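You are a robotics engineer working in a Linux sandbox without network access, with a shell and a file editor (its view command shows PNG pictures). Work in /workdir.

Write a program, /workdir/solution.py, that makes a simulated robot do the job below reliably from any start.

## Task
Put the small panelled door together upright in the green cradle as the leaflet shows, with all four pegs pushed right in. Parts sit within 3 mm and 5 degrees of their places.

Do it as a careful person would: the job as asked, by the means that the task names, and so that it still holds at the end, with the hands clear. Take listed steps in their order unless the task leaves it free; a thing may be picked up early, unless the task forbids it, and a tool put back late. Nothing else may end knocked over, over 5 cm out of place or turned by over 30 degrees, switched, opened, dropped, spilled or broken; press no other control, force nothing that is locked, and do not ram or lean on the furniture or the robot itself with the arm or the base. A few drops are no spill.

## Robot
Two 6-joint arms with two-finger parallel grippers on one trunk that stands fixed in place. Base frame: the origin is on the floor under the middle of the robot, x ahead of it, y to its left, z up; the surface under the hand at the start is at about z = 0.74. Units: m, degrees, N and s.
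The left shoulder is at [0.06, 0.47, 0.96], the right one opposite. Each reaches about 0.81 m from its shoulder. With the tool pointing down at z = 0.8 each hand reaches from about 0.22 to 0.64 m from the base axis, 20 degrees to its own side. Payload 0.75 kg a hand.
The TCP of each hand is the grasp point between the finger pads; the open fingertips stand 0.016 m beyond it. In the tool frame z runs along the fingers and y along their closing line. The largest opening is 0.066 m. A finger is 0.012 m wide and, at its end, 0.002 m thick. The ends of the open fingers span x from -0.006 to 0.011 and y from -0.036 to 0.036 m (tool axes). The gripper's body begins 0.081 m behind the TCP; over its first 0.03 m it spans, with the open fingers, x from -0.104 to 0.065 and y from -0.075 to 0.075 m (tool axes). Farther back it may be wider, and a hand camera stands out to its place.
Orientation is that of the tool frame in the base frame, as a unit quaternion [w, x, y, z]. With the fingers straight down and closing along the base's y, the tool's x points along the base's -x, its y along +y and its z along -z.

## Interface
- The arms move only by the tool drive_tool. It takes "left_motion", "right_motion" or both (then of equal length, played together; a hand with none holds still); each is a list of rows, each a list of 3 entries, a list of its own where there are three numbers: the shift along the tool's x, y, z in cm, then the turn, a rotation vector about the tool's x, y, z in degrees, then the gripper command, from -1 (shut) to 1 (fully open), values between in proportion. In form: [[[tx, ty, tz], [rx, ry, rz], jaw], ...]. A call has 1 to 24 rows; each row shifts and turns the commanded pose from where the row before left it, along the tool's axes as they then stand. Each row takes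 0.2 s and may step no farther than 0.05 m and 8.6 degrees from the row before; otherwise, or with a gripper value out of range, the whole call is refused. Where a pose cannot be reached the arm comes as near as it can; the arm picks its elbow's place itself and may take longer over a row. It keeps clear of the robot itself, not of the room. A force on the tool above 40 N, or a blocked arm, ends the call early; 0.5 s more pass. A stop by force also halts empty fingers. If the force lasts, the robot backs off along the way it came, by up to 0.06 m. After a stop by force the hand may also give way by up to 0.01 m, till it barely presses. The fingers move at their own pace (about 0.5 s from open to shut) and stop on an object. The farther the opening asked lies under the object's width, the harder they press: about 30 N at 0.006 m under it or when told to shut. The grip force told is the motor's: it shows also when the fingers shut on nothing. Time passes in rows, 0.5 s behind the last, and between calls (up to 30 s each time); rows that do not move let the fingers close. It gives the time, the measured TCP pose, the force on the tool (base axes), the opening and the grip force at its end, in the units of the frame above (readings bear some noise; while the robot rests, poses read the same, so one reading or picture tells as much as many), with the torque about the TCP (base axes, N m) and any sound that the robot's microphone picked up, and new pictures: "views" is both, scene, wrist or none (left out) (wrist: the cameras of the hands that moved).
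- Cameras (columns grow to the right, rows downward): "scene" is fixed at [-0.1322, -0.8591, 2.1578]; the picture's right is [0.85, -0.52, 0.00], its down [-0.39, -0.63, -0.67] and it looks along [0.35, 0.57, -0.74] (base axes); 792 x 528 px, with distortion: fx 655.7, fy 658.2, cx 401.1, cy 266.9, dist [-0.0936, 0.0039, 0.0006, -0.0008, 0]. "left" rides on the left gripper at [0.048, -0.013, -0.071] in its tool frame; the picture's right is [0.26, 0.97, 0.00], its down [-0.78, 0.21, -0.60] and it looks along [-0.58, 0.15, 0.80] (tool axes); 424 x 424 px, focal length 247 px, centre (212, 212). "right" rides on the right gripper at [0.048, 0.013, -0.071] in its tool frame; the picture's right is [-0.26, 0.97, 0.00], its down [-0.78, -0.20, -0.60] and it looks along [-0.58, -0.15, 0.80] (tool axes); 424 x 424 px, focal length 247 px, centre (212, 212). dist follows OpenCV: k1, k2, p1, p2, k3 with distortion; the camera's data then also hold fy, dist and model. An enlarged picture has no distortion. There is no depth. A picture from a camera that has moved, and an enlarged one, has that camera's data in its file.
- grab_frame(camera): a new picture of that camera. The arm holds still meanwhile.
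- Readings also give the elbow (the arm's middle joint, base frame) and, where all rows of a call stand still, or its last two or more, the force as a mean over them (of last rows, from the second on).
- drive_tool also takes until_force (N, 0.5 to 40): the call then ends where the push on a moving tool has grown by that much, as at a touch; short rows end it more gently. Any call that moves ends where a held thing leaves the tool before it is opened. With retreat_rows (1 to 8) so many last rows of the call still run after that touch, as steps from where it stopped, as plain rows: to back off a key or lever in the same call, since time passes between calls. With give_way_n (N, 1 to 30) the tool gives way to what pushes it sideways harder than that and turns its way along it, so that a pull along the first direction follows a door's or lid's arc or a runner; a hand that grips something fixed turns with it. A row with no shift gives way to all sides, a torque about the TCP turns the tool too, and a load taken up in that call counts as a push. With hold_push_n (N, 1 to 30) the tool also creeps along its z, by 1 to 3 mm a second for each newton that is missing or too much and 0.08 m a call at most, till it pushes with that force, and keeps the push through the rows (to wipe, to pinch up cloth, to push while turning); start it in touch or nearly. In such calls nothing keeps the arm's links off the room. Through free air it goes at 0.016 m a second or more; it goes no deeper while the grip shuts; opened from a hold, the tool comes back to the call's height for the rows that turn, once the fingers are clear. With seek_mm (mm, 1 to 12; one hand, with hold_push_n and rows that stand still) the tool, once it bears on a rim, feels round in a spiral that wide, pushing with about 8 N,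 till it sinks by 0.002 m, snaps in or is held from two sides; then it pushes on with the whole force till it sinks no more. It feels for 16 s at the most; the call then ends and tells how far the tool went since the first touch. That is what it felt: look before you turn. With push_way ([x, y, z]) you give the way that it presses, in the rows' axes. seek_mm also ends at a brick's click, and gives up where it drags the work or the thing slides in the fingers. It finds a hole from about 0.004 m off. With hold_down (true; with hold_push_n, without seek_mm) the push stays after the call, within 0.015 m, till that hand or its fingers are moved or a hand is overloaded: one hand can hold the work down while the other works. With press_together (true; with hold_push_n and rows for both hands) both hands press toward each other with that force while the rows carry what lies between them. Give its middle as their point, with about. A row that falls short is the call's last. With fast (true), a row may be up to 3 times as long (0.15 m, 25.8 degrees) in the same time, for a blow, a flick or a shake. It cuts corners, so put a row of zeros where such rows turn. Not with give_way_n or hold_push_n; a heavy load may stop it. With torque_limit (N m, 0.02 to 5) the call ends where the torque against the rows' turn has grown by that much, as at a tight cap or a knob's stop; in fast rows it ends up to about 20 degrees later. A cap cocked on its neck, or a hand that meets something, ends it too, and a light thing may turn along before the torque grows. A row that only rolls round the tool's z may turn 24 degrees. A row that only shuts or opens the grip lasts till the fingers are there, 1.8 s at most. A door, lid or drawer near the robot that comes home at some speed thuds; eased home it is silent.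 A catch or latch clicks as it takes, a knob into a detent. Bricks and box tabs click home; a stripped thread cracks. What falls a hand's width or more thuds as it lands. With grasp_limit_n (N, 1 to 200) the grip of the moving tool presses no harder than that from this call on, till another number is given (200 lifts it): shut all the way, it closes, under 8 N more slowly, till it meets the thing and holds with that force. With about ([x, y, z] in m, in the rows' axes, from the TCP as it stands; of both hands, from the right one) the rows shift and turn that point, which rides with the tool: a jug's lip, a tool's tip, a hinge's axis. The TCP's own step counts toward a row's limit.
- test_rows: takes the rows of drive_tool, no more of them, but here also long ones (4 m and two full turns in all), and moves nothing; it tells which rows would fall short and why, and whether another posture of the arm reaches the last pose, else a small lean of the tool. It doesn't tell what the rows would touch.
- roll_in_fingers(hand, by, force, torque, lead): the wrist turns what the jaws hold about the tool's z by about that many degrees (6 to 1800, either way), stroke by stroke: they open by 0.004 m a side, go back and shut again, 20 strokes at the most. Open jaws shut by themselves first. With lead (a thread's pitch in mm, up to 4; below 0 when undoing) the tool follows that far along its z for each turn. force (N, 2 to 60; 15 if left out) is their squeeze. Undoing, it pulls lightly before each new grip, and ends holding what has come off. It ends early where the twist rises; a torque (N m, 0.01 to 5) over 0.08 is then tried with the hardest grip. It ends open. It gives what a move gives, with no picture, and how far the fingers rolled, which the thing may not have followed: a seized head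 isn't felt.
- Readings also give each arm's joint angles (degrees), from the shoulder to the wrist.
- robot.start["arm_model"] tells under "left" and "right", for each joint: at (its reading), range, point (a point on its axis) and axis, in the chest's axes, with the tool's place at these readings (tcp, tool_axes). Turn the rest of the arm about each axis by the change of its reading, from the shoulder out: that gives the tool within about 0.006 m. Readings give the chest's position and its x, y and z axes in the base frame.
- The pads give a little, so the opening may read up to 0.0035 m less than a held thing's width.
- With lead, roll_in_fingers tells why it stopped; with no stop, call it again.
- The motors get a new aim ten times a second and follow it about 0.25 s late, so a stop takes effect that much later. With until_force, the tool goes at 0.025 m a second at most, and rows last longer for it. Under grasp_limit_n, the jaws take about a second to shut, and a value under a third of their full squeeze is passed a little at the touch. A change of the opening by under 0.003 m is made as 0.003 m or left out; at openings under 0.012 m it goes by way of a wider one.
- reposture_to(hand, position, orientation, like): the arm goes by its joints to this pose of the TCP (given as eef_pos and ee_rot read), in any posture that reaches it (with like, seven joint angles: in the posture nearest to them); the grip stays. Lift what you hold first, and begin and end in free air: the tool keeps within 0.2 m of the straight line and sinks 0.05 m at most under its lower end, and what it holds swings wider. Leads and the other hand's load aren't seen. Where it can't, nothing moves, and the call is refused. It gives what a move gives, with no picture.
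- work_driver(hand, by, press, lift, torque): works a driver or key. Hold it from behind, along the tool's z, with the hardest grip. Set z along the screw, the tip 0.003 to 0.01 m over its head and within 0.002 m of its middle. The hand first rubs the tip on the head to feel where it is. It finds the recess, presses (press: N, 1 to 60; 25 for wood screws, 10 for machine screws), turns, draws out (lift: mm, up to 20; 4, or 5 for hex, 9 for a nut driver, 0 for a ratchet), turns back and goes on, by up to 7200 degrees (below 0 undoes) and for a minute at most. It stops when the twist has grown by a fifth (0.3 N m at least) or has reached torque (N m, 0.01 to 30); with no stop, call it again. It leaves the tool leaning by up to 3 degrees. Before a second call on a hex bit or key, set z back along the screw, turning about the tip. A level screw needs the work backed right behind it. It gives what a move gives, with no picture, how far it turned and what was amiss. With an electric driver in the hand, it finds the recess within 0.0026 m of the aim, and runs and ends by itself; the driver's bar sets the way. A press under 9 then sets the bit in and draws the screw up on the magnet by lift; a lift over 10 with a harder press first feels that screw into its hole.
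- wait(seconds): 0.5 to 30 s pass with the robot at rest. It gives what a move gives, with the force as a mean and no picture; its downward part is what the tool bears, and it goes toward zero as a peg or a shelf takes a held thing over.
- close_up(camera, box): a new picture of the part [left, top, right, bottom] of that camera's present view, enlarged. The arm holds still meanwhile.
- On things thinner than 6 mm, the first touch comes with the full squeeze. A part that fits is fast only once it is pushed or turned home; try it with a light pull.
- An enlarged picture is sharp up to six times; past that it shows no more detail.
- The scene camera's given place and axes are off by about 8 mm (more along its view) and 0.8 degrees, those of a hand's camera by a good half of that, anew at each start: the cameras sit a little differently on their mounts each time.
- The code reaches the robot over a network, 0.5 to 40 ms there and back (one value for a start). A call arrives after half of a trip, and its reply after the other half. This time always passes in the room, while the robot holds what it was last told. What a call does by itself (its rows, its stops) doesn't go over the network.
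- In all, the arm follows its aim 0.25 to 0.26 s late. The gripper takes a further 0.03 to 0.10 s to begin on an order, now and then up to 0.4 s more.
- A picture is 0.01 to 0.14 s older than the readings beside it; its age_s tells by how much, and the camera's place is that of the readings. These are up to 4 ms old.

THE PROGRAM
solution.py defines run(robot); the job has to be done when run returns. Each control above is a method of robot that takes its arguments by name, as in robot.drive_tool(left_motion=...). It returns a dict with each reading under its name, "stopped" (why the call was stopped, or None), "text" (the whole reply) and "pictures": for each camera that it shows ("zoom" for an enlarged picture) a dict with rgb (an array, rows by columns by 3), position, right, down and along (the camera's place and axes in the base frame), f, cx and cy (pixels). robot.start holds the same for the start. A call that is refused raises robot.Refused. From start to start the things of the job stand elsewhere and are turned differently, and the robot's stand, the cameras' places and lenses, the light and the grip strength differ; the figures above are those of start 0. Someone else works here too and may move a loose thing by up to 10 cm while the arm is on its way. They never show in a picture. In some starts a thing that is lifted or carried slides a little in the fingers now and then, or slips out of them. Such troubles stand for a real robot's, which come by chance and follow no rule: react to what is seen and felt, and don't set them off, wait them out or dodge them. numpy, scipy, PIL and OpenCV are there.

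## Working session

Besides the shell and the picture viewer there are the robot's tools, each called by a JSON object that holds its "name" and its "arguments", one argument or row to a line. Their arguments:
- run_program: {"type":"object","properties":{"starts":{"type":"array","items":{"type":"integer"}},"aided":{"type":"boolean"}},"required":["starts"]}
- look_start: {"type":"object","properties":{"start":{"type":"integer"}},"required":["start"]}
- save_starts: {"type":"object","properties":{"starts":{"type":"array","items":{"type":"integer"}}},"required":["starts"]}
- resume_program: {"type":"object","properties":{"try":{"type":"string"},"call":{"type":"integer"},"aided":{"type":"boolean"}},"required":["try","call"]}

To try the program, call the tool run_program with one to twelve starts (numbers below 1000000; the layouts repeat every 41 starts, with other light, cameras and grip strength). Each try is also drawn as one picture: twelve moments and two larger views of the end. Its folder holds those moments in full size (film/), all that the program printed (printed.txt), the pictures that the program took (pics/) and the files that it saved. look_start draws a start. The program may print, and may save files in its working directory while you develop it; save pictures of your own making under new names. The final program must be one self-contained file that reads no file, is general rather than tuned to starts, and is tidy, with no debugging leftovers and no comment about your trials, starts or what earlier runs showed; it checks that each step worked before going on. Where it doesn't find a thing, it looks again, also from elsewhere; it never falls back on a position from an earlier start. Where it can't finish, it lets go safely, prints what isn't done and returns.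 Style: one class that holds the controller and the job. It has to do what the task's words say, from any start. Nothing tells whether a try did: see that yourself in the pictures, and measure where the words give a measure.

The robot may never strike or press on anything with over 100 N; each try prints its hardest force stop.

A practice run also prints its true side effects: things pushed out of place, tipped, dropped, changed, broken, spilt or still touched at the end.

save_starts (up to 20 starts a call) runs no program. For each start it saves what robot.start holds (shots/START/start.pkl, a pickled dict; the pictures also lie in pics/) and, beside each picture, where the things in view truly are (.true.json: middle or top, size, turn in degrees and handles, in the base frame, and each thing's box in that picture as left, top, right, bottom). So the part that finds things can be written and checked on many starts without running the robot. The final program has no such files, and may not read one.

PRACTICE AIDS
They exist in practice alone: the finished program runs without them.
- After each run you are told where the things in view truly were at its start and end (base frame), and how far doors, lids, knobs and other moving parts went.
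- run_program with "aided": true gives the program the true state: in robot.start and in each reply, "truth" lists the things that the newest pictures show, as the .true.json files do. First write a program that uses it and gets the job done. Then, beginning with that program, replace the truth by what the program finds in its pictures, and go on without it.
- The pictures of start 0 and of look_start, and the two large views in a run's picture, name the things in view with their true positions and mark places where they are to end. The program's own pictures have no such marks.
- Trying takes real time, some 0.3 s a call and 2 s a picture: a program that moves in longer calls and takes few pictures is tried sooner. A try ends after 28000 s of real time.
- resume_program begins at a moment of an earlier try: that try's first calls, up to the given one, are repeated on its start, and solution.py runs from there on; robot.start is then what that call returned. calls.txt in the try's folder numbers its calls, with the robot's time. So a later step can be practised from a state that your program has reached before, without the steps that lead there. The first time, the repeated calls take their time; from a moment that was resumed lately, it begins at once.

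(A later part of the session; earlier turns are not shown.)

```bash
cd /workdir/dev; cat src/d_ctl.py src/h_hand.py
```

```text
# ---------------------------------------------------------------- the robot

TABLE_HEIGHT = 740.0
POINTING_DOWN = turn(Y, 180)
ROBOT_STAND = box(-400, 160, -700, 700, 0, 850)
MODEL_DOUBT = np.concatenate([six(25, 1.2), np.full(6, 3.0), six(3, 0.25)])
BACK_OFF, TAKING_SPARE, LEAVING_SPARE = 36.0, 5.0, 3.0
HANDOVER_COST, DETOUR_COST = 2.0, 40.0
SURE_MARGIN, DRAW = 30.0, 0.15
ROW_UNITS = six(10, 1)
JOINT_SETS = np.array(list(itertools.product((0, 1), repeat=6))[1:])

# What each joint's aim must lie beyond its place, in degrees: a constant, a share of the gravity
# torque, and the same two for the friction against its way of moving. These are learnt as it moves.
SLACK = np.array([[0, 0, 0.25, 0], [0.1, -0.2, 0.35, 0.06], [-0.2, -0.09, 0.3, 0.06],
                  [0, -0.8, 0.17, 0], [0, -0.65, 0.12, 0], [0, -0.5, 0.18, 0]])
SLACK_DOUBT = np.array([[0.1, 0.01, 0.08, 0.01], [0.2, 0.05, 0.12, 0.02], [0.2, 0.06, 0.1, 0.03],
                        [0.1, 0.3, 0.06, 0.05], [0.1, 0.2, 0.05, 0.05], [0.1, 0.3, 0.08, 0.05]])
TREMOR, TREMOR_LENGTH = six(0.55, 0.09), 4.5


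class DoorBuilder:
    """Sees the kit, drives the two arms and does the job."""

    def __init__(self, robot):
        self.robot, self.troubles = robot, (Setback, robot.Refused, np.linalg.LinAlgError)
        self.random = np.random.default_rng(0)
        self.base, self.touched, self.mates, self.spots = np.eye(4), False, (), ()
        self.parts = [Bag(kind=kind, shape=SHAPES[kind], pose=shift(x, y), rack=shift(x, y), arm=None, lost=False,
                          fitted=kind == 'cradle', rest=None if kind == 'cradle' else shift(x, y), support=None,
                          missed=0, vain_searches=0)
                      for kind, x, y in [('board', 0, 0)] + KIT_PLACES]
        doubts = [six(1e-3, 1e-4) if part.kind == 'board' else
                  six((1.5, 1.5, 0.05), (0.03, 0.03, 0.6)) if 'rail' in part.kind else
                  six((0.4, 0.4, 0.05), (0.02, 0.02, 0.15)) if part.kind == 'cradle' else
                  six((0.4, 0.4, 0.1), 0.5) for part in self.parts]
        self.spread = np.diag(np.concatenate(doubts) ** 2)
        for number, part in enumerate(self.parts):
            part.number, part.slots = number, slice(6 * number, 6 * number + 6)
        self.arms = []
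        for name, side in (('left', 1), ('right', -1)):
            shoulder = np.add(robot.start['chest position'], robot.start['arm_model'][name]['point'][1]) * 1000
            self.arms.append(Bag(
                name=name, side=side, signs=np.array([-side, 1, 1, -side, 1, -side]), shoulder=shift(*shoulder),
                mount=camera_mount(side), model=np.zeros(18), spread=np.diag(MODEL_DOUBT ** 2), sightings=[],
                slack=SLACK.copy(), drift=np.zeros(6), slack_spread=np.eye(4) * SLACK_DOUBT[:, None] ** 2,
                jaw=FULL_OPENING, part=None, grip=None, width=0, in_step=False, views=[]))
        self.read(robot.start)
        for arm in self.arms:
            arm.aim, arm.command = arm.q, forward(arm.q)

    # ------------------------------------------------------------ where the arms are

    def read(self, reply):
        """Takes in the readings; the finer tool pose sharpens the rounded joint angles."""
        for arm in self.arms:
            q = np.array(reply[arm.name + '_joint angles'])[[0, 1, 3, 4, 5, 6]] * arm.signs
            rotation = Rotation.from_quat(np.roll(reply[arm.name + '_ee_rot'], -1)).as_matrix()
            told = inv(arm.shoulder) @ pose_of(rotation, np.array(reply[arm.name + '_eef_pos']) * 1000)
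            weights = 1 / six(0.04, 0.035)
            system = np.vstack([jacobian(q) * weights[:, None], np.eye(6) / 0.03])
            misfit = np.concatenate([self.error(forward(q), told) * weights, np.zeros(6)])
            arm.q = q + np.linalg.lstsq(system, misfit, rcond=None)[0]
            arm.opening = reply[arm.name + '_grip_width'] * 1000
            if arm.part:
                arm.part.pose = self.tool(arm) @ arm.grip
        return reply

    @staticmethod
    def error(pose, goal, point=ORIGIN):
        """The shift of a point and the turn, in the common axes, that lead from a pose to a goal."""
        return np.concatenate([apply(goal, point) - apply(pose, point), twist_of(goal @ inv(pose))[3:]])

    def other(self, arm):
        return self.arms[arm is self.arms[0]]

    def root(self, arm, model=None):
        return self.base @ arm.shoulder @ motion((arm.model if model is None else model)[:6])

    def tool(self, arm, q=None, model=None):
        """The true tool pose, by the arm's learnt base pose and joint offsets."""
        model = arm.model if model is None else model
        return self.root(arm, model) @ forward((arm.q if q is None else q) + model[6:12])

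    def lens(self, arm, model=None):
        return arm.mount @ motion((arm.model if model is None else model)[12:])

    def joints(self, arm, tool):
        return inverse(inv(self.root(arm)) @ tool) - arm.model[6:12]

    def headroom(self, arm, tool):
        """The least distance of any joint from its limit at a tool pose; below 0 it is out of reach."""
        q = self.joints(arm, tool)
        room = np.minimum(q - JOINT_LOW, JOINT_HIGH - q)
        room[..., 2] = np.minimum(room[..., 2], room[..., 2] + arm.model[8])
        return room.min(-1)

    def calibrate(self, arm):
        """Fits the arm's base pose, joint offsets and camera mount to all its sightings of the board."""
        q, seen, weights = (np.array(column) for column in zip(*arm.sightings))

        def misfit(model):
            cameras = self.tool(arm, q, model) @ self.lens(arm, model)
            return (weights @ twist_of(inv(seen) @ cameras)[..., None])[..., 0]

        trust = np.ones(len(q))
        for _ in range(4):
            now = misfit(arm.model)
            slopes = np.stack([misfit(arm.model + step) - now for step in np.diag(MODEL_DOUBT * 1e-4)], -1) * 1e4
            system = (slopes * trust[:, None, None]).reshape(-1, 18)
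            spread = np.linalg.inv(system.T @ system + np.eye(18))
            change = -spread @ (system.T @ (now * trust[:, None]).ravel() + arm.model / MODEL_DOUBT)
            arm.model = arm.model + change * MODEL_DOUBT
            trust = 1 / np.sqrt(1 + (misfit(arm.model) ** 2).sum(1) / 20)
        arm.spread = spread * np.outer(MODEL_DOUBT, MODEL_DOUBT)

    # ------------------------------------------------------------ driving

    @staticmethod
    def tremor(q):
        """How much the motors' aims scatter, in degrees for each joint."""
        return norm(np.linalg.pinv(jacobian(q)) * TREMOR)

    def slack_terms(self, arm, q, way):
        torque = gravity(q, WEIGHTS[arm.part.kind] if arm.part else 0)
        way = way * np.maximum(0.15, 1 - self.tremor(q) * [0, 1.1, 1.3, 0, 0, 0])
        return np.stack(np.broadcast_arrays(1, torque, way, way * abs(torque)), -1)

    def aim_for(self, arm, q, way):
        """The aim under which joints that move in the given ways (-1, 0 or 1) come to rest at q."""
        return q + (self.slack_terms(arm, q, way) * arm.slack).sum(-1) + arm.drift

    def learn_slack(self, arm, aim, way):
        """Updates the slack of the joints that were pulled along by an aim."""
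        terms, noise = self.slack_terms(arm, arm.q, way), 0.08 ** 2 + self.tremor(arm.q) ** 2
        surprise = np.clip(aim - self.aim_for(arm, arm.q, way), -0.6, 0.6)
        for joint in np.flatnonzero(way):
            spread = arm.slack_spread[joint] + np.diag([0.01, 0, 0.005, 0]) ** 2
            gain = spread @ terms[joint] / (terms[joint] @ spread @ terms[joint] + noise[joint])
            arm.slack[joint] += gain * surprise[joint]
            arm.slack_spread[joint] = spread - np.outer(gain, terms[joint] @ spread)
            arm.drift[joint] += 0.6 * surprise[joint]

    def mind_the_grips(self):
        """Ends the step if a hand has lost its part."""
        for arm in self.arms:
            if arm.part and arm.opening < arm.width - 4.5:
                part, arm.part = arm.part, None
                part.arm, part.lost = None, True
                raise Setback(f'the {part.kind} slipped out of the fingers')

    def send(self, arm, aims):
        """Plays joint aims as rows; tells whether they all ran."""
        chain = [arm.aim]
        for aim in aims:
            step = twist_of(inv(forward(chain[-1])) @ forward(aim))
            count = int(max(norm(step[:3]) / 44, np.degrees(norm(step[3:])) / 7.8)) + 1
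            chain.extend(np.linspace(chain[-1], aim, count + 1)[1:])
        rows, arm.aim = [], chain[-1]
        for pose in forward(np.array(chain[1:])):
            step = np.round(twist_of(inv(arm.command) @ pose) / ROW_UNITS, 2)
            arm.command = arm.command @ motion(step * ROW_UNITS)
            rows.append([step[:3].tolist(), step[3:].tolist(), round(2 * arm.jaw / FULL_OPENING - 1, 2)])
        while rows:
            reply = self.read(self.robot.drive_tool(**{arm.name + '_motion': rows[:24]}))
            if reply['stopped'] or 'short' in reply['text']:
                arm.aim, arm.command, arm.in_step = arm.q, forward(arm.q), False
                break
            rows = rows[24:]
        self.mind_the_grips()
        return not rows

    def follow(self, arm, path, pace, touching=False):
        """Leads the arm through joint angles at pace mm a row and leaves it resting without strain."""
        start, points = arm.q, [arm.q]
        for goal in path:
            step = twist_of(inv(forward(points[-1])) @ forward(goal))
            length = max(norm(step[:3]), 230 * norm(step[3:]), 0.4 * abs((goal - points[-1]) * JOINT_LEVER).max())
            points.extend(np.linspace(points[-1], goal, int(length / pace) + 2)[1:])
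        if pace > 6:
            points[-1:] = [points[-2] + share * (points[-1] - points[-2]) for share in (0.65, 0.9, 1)]
        points = np.array(points)
        steps = np.diff(points, axis=0)
        ways = np.sign(steps) * (abs(steps) > 0.002)
        arm.drift *= np.exp(-(1 + norm(steps * JOINT_LEVER).sum()) / TREMOR_LENGTH)
        aims = self.aim_for(arm, points, np.vstack([ways[:1], ways]))
        done = self.send(arm, [*aims, aims[-1], aims[-1], aims[-1] if touching else self.aim_for(arm, points[-1], 0)])
        travel = norm((arm.q - start) * JOINT_LEVER)
        self.touched |= touching
        if arm.part:
            self.loosen([arm.part], six(min(0.3, 0.04 + travel / 300), min(0.08, 0.01 + travel / 1000)), self.tool(arm))
        done &= touching or norm(self.error(forward(arm.q), forward(points[-1]))[:3]) < 20
        if done and not touching:
            self.learn_slack(arm, aims[-1], ways[-1] * ((points[-1] - start) * ways[-1] > 0))
        return done

    def line(self, arm, start, goal, point=ORIGIN):
        """Joint angles that take a point of the hand straight from one tool pose to another."""
        step = self.error(start, goal, point)
        shares = np.linspace(0, 1, int(norm(step[:3]) / 12 + norm(step[3:]) * 15) + 2)[1:, None]
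        about = apply(start, point)
        return self.joints(arm, shift(*about) @ motion(shares * step) @ shift(*-about) @ start)

    def glide(self, arm, goal, pace=5.0, point=ORIGIN, touching=False):
        return self.follow(arm, self.line(arm, self.tool(arm), goal, point), pace, touching)

    def slopes(self, arm, point):
        """The twist of a point of the hand, in the common axes, per degree of each joint."""
        return np.kron(np.eye(2), self.root(arm)[:3, :3]) @ jacobian(arm.q + arm.model[6:12], point)

    def nudge(self, arm, goal, tolerance, point, touching=False):
        """Moves the fewest and finest joints that bring a point of the hand to a goal close by."""
        error = self.error(self.tool(arm), goal, point) / tolerance
        slopes = self.slopes(arm, point) / tolerance[:, None] * JOINT_SETS[:, None]
        squares = slopes.transpose(0, 2, 1) @ slopes
        nudges = np.linalg.solve(squares + 0.1 * np.eye(6), (error @ slopes)[..., None])
        left = ((error - (slopes @ nudges)[..., 0]) ** 2).sum(1) + 0.03 ** 2 * np.trace(squares, axis1=1, axis2=2)
        return self.follow(arm, [arm.q + nudges[left.argmin(), :, 0]], 1.5, touching)

    def settle(self, arm, goal, tolerance, point=ORIGIN, rounds=4, touching=False):
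        """Nudges the arm until a point of the hand is within tolerance of a goal; tells whether it is."""
        for remaining in range(rounds, -1, -1):
            if abs(self.error(self.tool(arm), goal, point) / tolerance).max() < 1:
                return True
            if not remaining or not self.nudge(arm, goal, tolerance, point, touching):
                return False

    def set_jaw(self, arm, opening):
        opening = float(np.clip(opening, 0, FULL_OPENING))
        if opening != arm.jaw:
            arm.jaw = opening
            self.send(arm, [arm.aim] * 4)

    def get_in_step(self, arm, q):
        """Goes to joint angles by naming the pose outright, after which the robot's aim is known."""
        pose = arm.shoulder @ forward(q)
        with contextlib.suppress(self.robot.Refused):
            reply = self.read(self.robot.reposture_to(
                hand=arm.name, position=(pose[:3, 3] / 1000).tolist(), like=np.insert(q * arm.signs, 2, 0).tolist(),
                orientation=np.roll(Rotation.from_matrix(pose[:3, :3]).as_quat(), 1).tolist()))
            arm.in_step = not reply['stopped']
            arm.aim = q if arm.in_step else arm.q
            arm.command = forward(arm.aim)

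    # ------------------------------------------------------------ finding a way

    def body(self, arm, q=None, opening=None, loaded=True):
        """The blocks of the hand, the arm's links and the part it holds, for any stack of joint angles."""
        frames = self.root(arm) @ links((arm.q if q is None else q) + arm.model[6:12])
        hand = hand_blocks(arm.side, arm.opening if opening is None else opening)
        blocks = [apply(frames[..., 5, :, :], hand),
                  apply(frames[..., 2, :, :], [box(-36, 36, -42, 42, -40, FOREARM + 25)]),
                  apply(frames[..., 1, :, :], [box(-70, 40, -45, 45, 0, UPPER_ARM)])]
        if arm.part and loaded:
            blocks.append(apply(frames[..., 5, :, :] @ arm.grip, arm.part.shape.hull))
        return np.concatenate(blocks, -3)

    def things(self, without=()):
        """The blocks of the room and of all parts that no hand holds."""
        blocks = [apply(part.pose, part.shape.hull) for part in self.parts
                  if not part.arm and not part.lost and not any(part is item for item in without)]
        return np.concatenate([ROOM, apply(self.base, [ROBOT_STAND]), *blocks])

    def route(self, arm, goal, margin, count):
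        """Joint angles that lead to a goal clear of everything and keep a held part over the board, or None.

        Two trees grow from the ends toward count random places until they meet.
        """
        fixed = np.concatenate([self.things(), self.body(self.other(arm))])
< truncated lines 270-309 >
...en(q):
                    branches.append(branch + [place])
                    tree.append(branches[-1])
                elif reached > 6:
                    tree.append(branch + [q[reached - 4]])
            if len(branches) == 2:
                found.append(np.array(straightened(branches[0] + branches[1][-2::-1])))
            if len(found) == 4:
                break
        return min(found, key=lambda way: (length(way[1:], way[:-1]) + 150).sum())[1:] if found else None

    def move(self, arm, goal, give_way=True):
        """Takes the arm through free air to joint angles; tells whether it got there."""
        margin = 20 if len(arm.sightings) > 2 else 55
        if not arm.in_step:
            self.get_in_step(arm, self.aim_for(arm, arm.q, 0))
        other = self.other(arm)
        give_way = give_way and not other.part
        in_the_way = clearance(self.body(arm, goal[None]), self.body(other), margin)[0] < margin
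        path = None if in_the_way and give_way else self.route(arm, goal, margin, 150)
        if path is None and give_way:
            self.park(other, False)
        for share, count in ((1, 150), (0.6, 300), (0.4, 800)):
            path = self.route(arm, goal, margin * share, count) if path is None else path
        return path is not None and all(self.follow(arm, [q], 20 if arm.part else 30) for q in path)

    def rest_joints(self, arm):
        return inverse(shift(230, 20 * arm.side, 160) @ POINTING_DOWN)

    def park(self, arm, give_way=True):
        return abs(arm.q - self.rest_joints(arm)).max() < 3 or self.move(arm, self.rest_joints(arm), give_way)

    # ------------------------------------------------------------ taking, handing over and letting go

    def stand_off(self, arm, tool, width, part):
        """Goes to a place in front of a grip, as far back and with the fingers as wide open as there is room for."""
        narrow, fixed = width + 2 * TAKING_SPARE, self.things([part])
        for back, opening in ((70, FULL_OPENING), (45, FULL_OPENING), (60, narrow), (BACK_OFF, narrow)):
            tools = tool @ shift(z=np.linspace(-back, -BACK_OFF, 3))
            q = self.joints(arm, tools)
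            if (self.headroom(arm, tools).min() > 1 and clearance(self.body(arm, q, narrow), fixed, 4).min() >= 4
                    and clearance(self.body(arm, q[:1], opening), self.things(), 10)[0] >= 10):
                break
        self.set_jaw(arm, opening)
        ensure(self.move(arm, q[0]), f'there is no way to the {part.kind}')

    def take(self, arm, part, grip, width):
        """Looks at a part, closes in, shuts the fingers on it and checks that they hold it."""
        self.stand_off(arm, part.pose @ grip, width, part)
        if part.arm:
            self.suspect(part)
        ensure(self.sees(arm, [part], apply(part.pose @ grip, FINGERTIP), 90), f'the {part.kind} is not in its place')
        opening = width + 2 * (LEAVING_SPARE if part.fitted else TAKING_SPARE)
        self.set_jaw(arm, opening)
        goal, arm.width = part.pose @ grip, width
        for back, pace in ((BACK_OFF * 0.7, 8), (0, 3)):
            self.glide(arm, goal @ shift(z=-back), pace)
            self.settle(arm, goal @ shift(z=-back), six(1.5 if back else 0.8, 0.6), FINGERTIP, 2 if back else 4)
        tips = self.tool(arm) @ shift(*FINGERTIP)
        misfit = twist_of(inv(tips) @ goal @ shift(*FINGERTIP))
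        if norm(misfit[:3]) < 4:
            self.set_jaw(arm, 0)
        if not width - 3.5 < arm.opening < width + 1.5:
            self.back_off(arm, opening)
            self.suspect(part)
            raise Setback(f'the fingers missed the {part.kind}')
        if part.arm:
            part.arm.part = None
        self.touched |= part.fitted
        part.arm, arm.part, part.fitted, part.rest = arm, part, False, None
        seated = shift(*FINGERTIP) @ motion(misfit * [1, 0, 1, 0, 1, 0]) @ shift(*-FINGERTIP)
        self.place_part(part, self.tool(arm) @ seated @ inv(grip), six(0.01, 0.01))
        self.loosen([part], six((0.8, 0.4, 0.8), (0.8, 0.8, 0.6)), tips)

    def back_off(self, arm, opening):
        self.set_jaw(arm, opening)
        self.glide(arm, self.tool(arm) @ shift(z=-BACK_OFF), 3)

    def let_go(self, arm):
        if arm.part:
            arm.part.arm, arm.part = None, None
        self.back_off(arm, arm.width + 2 * LEAVING_SPARE)

    def fetch(self, step, plan):
        """Brings a part into the hand that is to fit it."""
        part, arm = step.part, plan.holds[0][0]
        if not part.arm:
            heights = self.lift_height(part) + np.array([16, 8, 0])
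            self.take(arm, part, *plan.holds[0][1:])
            if not step.engaged:
                goals = shift(z=heights) @ self.tool(arm)
                self.glide(arm, goals[np.argmax(np.append(self.headroom(arm, goals[:-1]) > 1, True))], 3, touching=True)
        if len(plan.holds) > 1:
            ensure(self.move(arm, self.joints(arm, plan.meeting @ inv(arm.grip))), 'the hands cannot meet')
            self.take(plan.holds[1][0], part, *plan.holds[1][1:])
            self.back_off(arm, arm.width + 2 * TAKING_SPARE)
            self.park(arm)
        if plan.twin is not None:
            self.relabel(part, inv(plan.twin))

    def put_down(self, arm):
        """Lays the held part on a free place of the board, near its middle."""
        part, count = arm.part, 8000
        step = {'peg': 15, 'panel': 180}.get(part.kind, 90)
        x, y = self.random.normal((-110, apply(self.base, (350, 0, 0))[Y]), (30, 110), (count, 2)).T
        pitch, bank = self.random.normal(0, 30, (2, count)) * (self.random.random((2, count)) < 0.3)
        poses = (shift(x, y) @ turn(Z, self.random.uniform(0, 360, count)) @ turn(Y, pitch)
                 @ turn(X, bank + step * self.random.integers(0, 24, count)) @ stances(part.kind)[0])
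        poses[:, Z, 3] -= apply(poses, part.shape.hull)[..., Z].min((1, 2))
        hulls, fixed = apply(poses, part.shape.hull), self.things([part])
        free = (clearance(hulls, fixed[fixed[..., Z].max(1) > 1], 18) >= 18) & (hulls[..., X].min((1, 2)) > -215)
        lifts = 1 + self.random.exponential(8, count)
        tools = shift(z=lifts) @ poses @ inv(arm.grip)
        costs = np.full(count, np.inf)
        costs[free] = self.rate(arm, part, tools[free], arm.width, [shift(z=30)], LEAVING_SPARE)
        fall = lifts + apply(poses, part.shape.middle)[:, Z]
        k = np.argmin(costs + fall / 2 + norm(np.column_stack([x - x.mean(), y - y.mean()])) / 40)
        ensure(np.isfinite(costs[k]) and self.move(arm, self.joints(arm, shift(z=30) @ tools[k])),
               f'there is no room to put the {part.kind} down')
        self.glide(arm, tools[k], 3)
        self.let_go(arm)
        self.place_part(part, poses[k], six(3, 3))

    def drag(self, part):
        """Draws a loose part toward open space, with shut fingertips pressed on its top."""
        shape, fixed = part.shape, self.things([part])
        hull, middle = apply(part.pose, shape.hull), apply(part.pose, shape.middle)
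        ways = apply(turn(Z, self.random.uniform(0, 360, 60)), (18, 0, 0))
        gaps = clearance(hull + ways[:, None, None], fixed[fixed[..., Z].max(1) > hull[..., Z].min() + 3], 15)
        way = ways[np.argmax(gaps - norm((middle + ways - (-110, 0, 0)) * (1, 0.3, 0)) / 5)]
        top = apply(part.pose, shape.middle + (shape.hull - shape.middle) * (1 - shape.axis))[..., Z].max()
        spin, lean = grid(np.arange(0, 360, 15), (-25, -10, 0, 10, 25))
        tools = shift(*middle[:2], top - 4) @ turn(Z, spin) @ turn(Y, 180 + lean) @ shift(*-FINGERTIP)
        costs = np.array([self.rate(arm, part, shift(z=6) @ tools, 0, [shift(*way)], 0) for arm in self.arms])
        number, k = np.unravel_index(np.argmin(costs + abs(lean) / 20), costs.shape)
        arm = self.arms[number]
        ensure(np.isfinite(costs[number, k]) and self.move(arm, self.joints(arm, tools[k] @ shift(z=-60))),
               f'the {part.kind} is out of reach')
        self.set_jaw(arm, 0)
        for goal in (tools[k], shift(*way) @ tools[k], shift(*way) @ tools[k] @ shift(z=-60)):
            self.glide(arm, goal, 3, touching=True)
        self.set_jaw(arm, FULL_OPENING)
        self.place_part(part, shift(*0.7 * way) @ part.pose, 5 * shape.stride)

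    # ------------------------------------------------------------ fitting

    def watch(self, arm, spots, heading, dip, poses):
        """Sends the free hand to where it sees spots and stays clear of the held part going through poses."""
        tools = np.array(poses) @ inv(arm.grip)
        swept = self.body(arm, self.joints(arm, np.concatenate([tools, tools[-1:] @ shift(z=-BACK_OFF)])))
        ensure(self.face(self.other(arm), spots[:1] * 2 + spots, heading, dip, keep_clear=list(swept)),
               'the free hand cannot get a view of the joint')
        self.spots = spots

    def inspect(self, arm, field=70):
        """Lets the cameras measure the held part against those that it is to meet; tells whether they see it."""
        seen = self.sees(self.other(arm), [arm.part, *self.mates], self.spots, field)
        if seen and arm.part.kind in ('panel', 'top rail'):
            self.look(arm, self.spots[:1], field)
        return seen

    def steer(self, arm, pose, tolerance, lead=ORIGIN, pace=3.0, rounds=3, touching=False):
        """Leads the held part to a pose, with most care for its point lead."""
        goal, point = pose @ inv(arm.grip), apply(arm.grip, lead)
        if abs(self.error(self.tool(arm), goal, point) / tolerance).max() > 5:
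            self.glide(arm, goal, pace, point, touching)
        self.settle(arm, goal, tolerance, point, rounds, touching)

    def sweep(self, arm, lead, reach, way):
        """Rubs the held part to and fro with the wrist, which has the least friction, while the arm presses on."""
        slopes = self.slopes(arm, apply(arm.grip, lead))
        weights = 1 / six(np.where(way, 3, 0.3), np.where(way, 0.2, 0.8))
        phase = np.linspace(0, 2 * np.pi, 21)[1:, None]
        beats = self.random.permutation([1, 2, 3])[[0, 1, 2, 2, 2, 2]]
        wanted = reach * np.sin(phase * beats) * self.random.choice((-1, 1), 6)
        turns = np.linalg.lstsq(np.vstack([slopes[:, 3:] * weights[:, None], np.eye(3)]),
                                np.vstack([(wanted * weights).T, np.zeros((3, len(phase)))]), rcond=None)[0].T
        turns += np.tanh(turns / 0.05) * arm.slack[3:, 2]
        self.send(arm, arm.aim + np.pad(turns, ((0, 0), (3, 0))))

    def enter(self, arm, rim, reach=0, lead=ORIGIN, way=(0, 0, -1), tries=3, guided=False, care=0.5):
        """Presses the held part lightly where it would stand on a rim, and feels about until it sinks in.

        The pose at the rim is given by a function. A guided part is already in its joint and needs no aiming.
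        """
        way = np.array(way, float)
        tolerance = six(np.where(way, 1.2, care), 0.4)

        def depth():
            return (apply(arm.part.pose, lead) - apply(rim(), lead)) @ way

        for attempt in range(tries):
            if attempt:
                self.steer(arm, shift(*-2.5 * way) @ rim(), 2 * tolerance, lead, rounds=1)
                self.inspect(arm)
            if depth() >= 1.5:
                return
            if attempt or not guided:
                self.steer(arm, shift(*-2 * way) @ rim(), tolerance, lead, rounds=1 if guided else 3)
                self.note('hover', arm, rim(), lead)
            goal, point = shift(*3.5 * way) @ rim() @ inv(arm.grip), apply(arm.grip, lead)
            if depth() < -6 or guided and not attempt:
                self.glide(arm, goal, 2, point, True)
            else:
                self.nudge(arm, goal, tolerance, point, True)
            self.note('press', arm, rim(), lead)
            if 0.3 < depth() < 1.5:
                self.nudge(arm, shift(*way) @ goal, tolerance, point, True)
                self.note('press', arm, rim(), lead)
            for growth in (0.7, 1, 1.5):
                if depth() < 1.5 and np.any(reach):
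                    self.sweep(arm, lead, reach * growth, way)
                    self.note('sweep', arm, rim(), lead)
            if depth() >= 1.5:
                return
        raise Setback(f'the {arm.part.kind} does not go into its joint')

    def approach(self, arm, step, spots, heading, dip):
        """Brings the held part close to its joint in two stages, measuring it at each."""
        part, grip = arm.part, arm.grip
        way = [part.pose, step.seat()] if step.engaged else step.seat() @ np.array(step.way)
        self.watch(arm, spots, heading, dip, way)
        if not step.engaged:
            self.suspect(part)
            ensure(self.inspect(arm, 110), f'the {part.kind} is not to be seen in the hand')
            ensure(not self.turn_round(part, self.other(arm).views, SURE_MARGIN),
                   f'the {part.kind} is the wrong way round')
            slid = twist_of(shift(*-FINGERTIP) @ arm.grip @ inv(grip) @ shift(*FINGERTIP))
            ensure(abs(slid / six(4, 4)).max() < 1, f'the {part.kind} slid in the fingers')
            self.steer(arm, step.seat() @ step.way[1], six(1.5, 0.5))
        ensure(self.inspect(arm), f'the {part.kind} is not to be seen in the hand')

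    def lower(self, arm, step, lift, slack=1.8, pushes=(0, 2, 4)):
        """Takes the held part the rest of the way, to within slack of lift; if it sticks, pushes on and rubs it."""
        step.engaged, way = True, -np.rint(step.seat()[:3, Z])
        for number, push in enumerate(pushes):
            self.steer(arm, step.seat() @ shift(z=lift - push), six(np.where(way, 0.8, 3), 1), ORIGIN, 1.5, 2, push > 0)
            if number:
                self.sweep(arm, ORIGIN, six(np.where(way, 0, 1.2), 0), way)
            self.note('lowered', arm, step.seat() @ shift(z=lift), ORIGIN)
            self.touched = True
            self.inspect(arm)
            if self.offset(step)[Z] < lift + slack:
                return
            if self.offset(step)[Z] > lift + 12:
                break
        raise Setback(f'the {arm.part.kind} sticks in its joint')

    def aim_to_drop(self, arm, pose, tolerance, lead=ORIGIN, touching=False):
        """Holds the part right over its joint, so that it falls in when it is let go."""
        for _ in range(4):
            self.steer(arm, pose(), tolerance, lead, 1.5, 4, touching)
            self.touched = True
            self.inspect(arm)
            self.note('aimed', arm, pose(), lead)
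            if abs(self.error(arm.part.pose, pose(), lead) / tolerance).max() < 1.2:
                return

    def withdraw(self, arm, step):
        """Takes the held part back out along the way that it came."""
        height = (inv(step.seat()) @ arm.part.pose)[Z, 3]
        for way in step.way[::-1]:
            if way[Z, 3] > height - 2:
                self.steer(arm, step.seat() @ way, six(2, 1), rounds=1)
        self.touched = True

    def note(self, *a):
        pass
```

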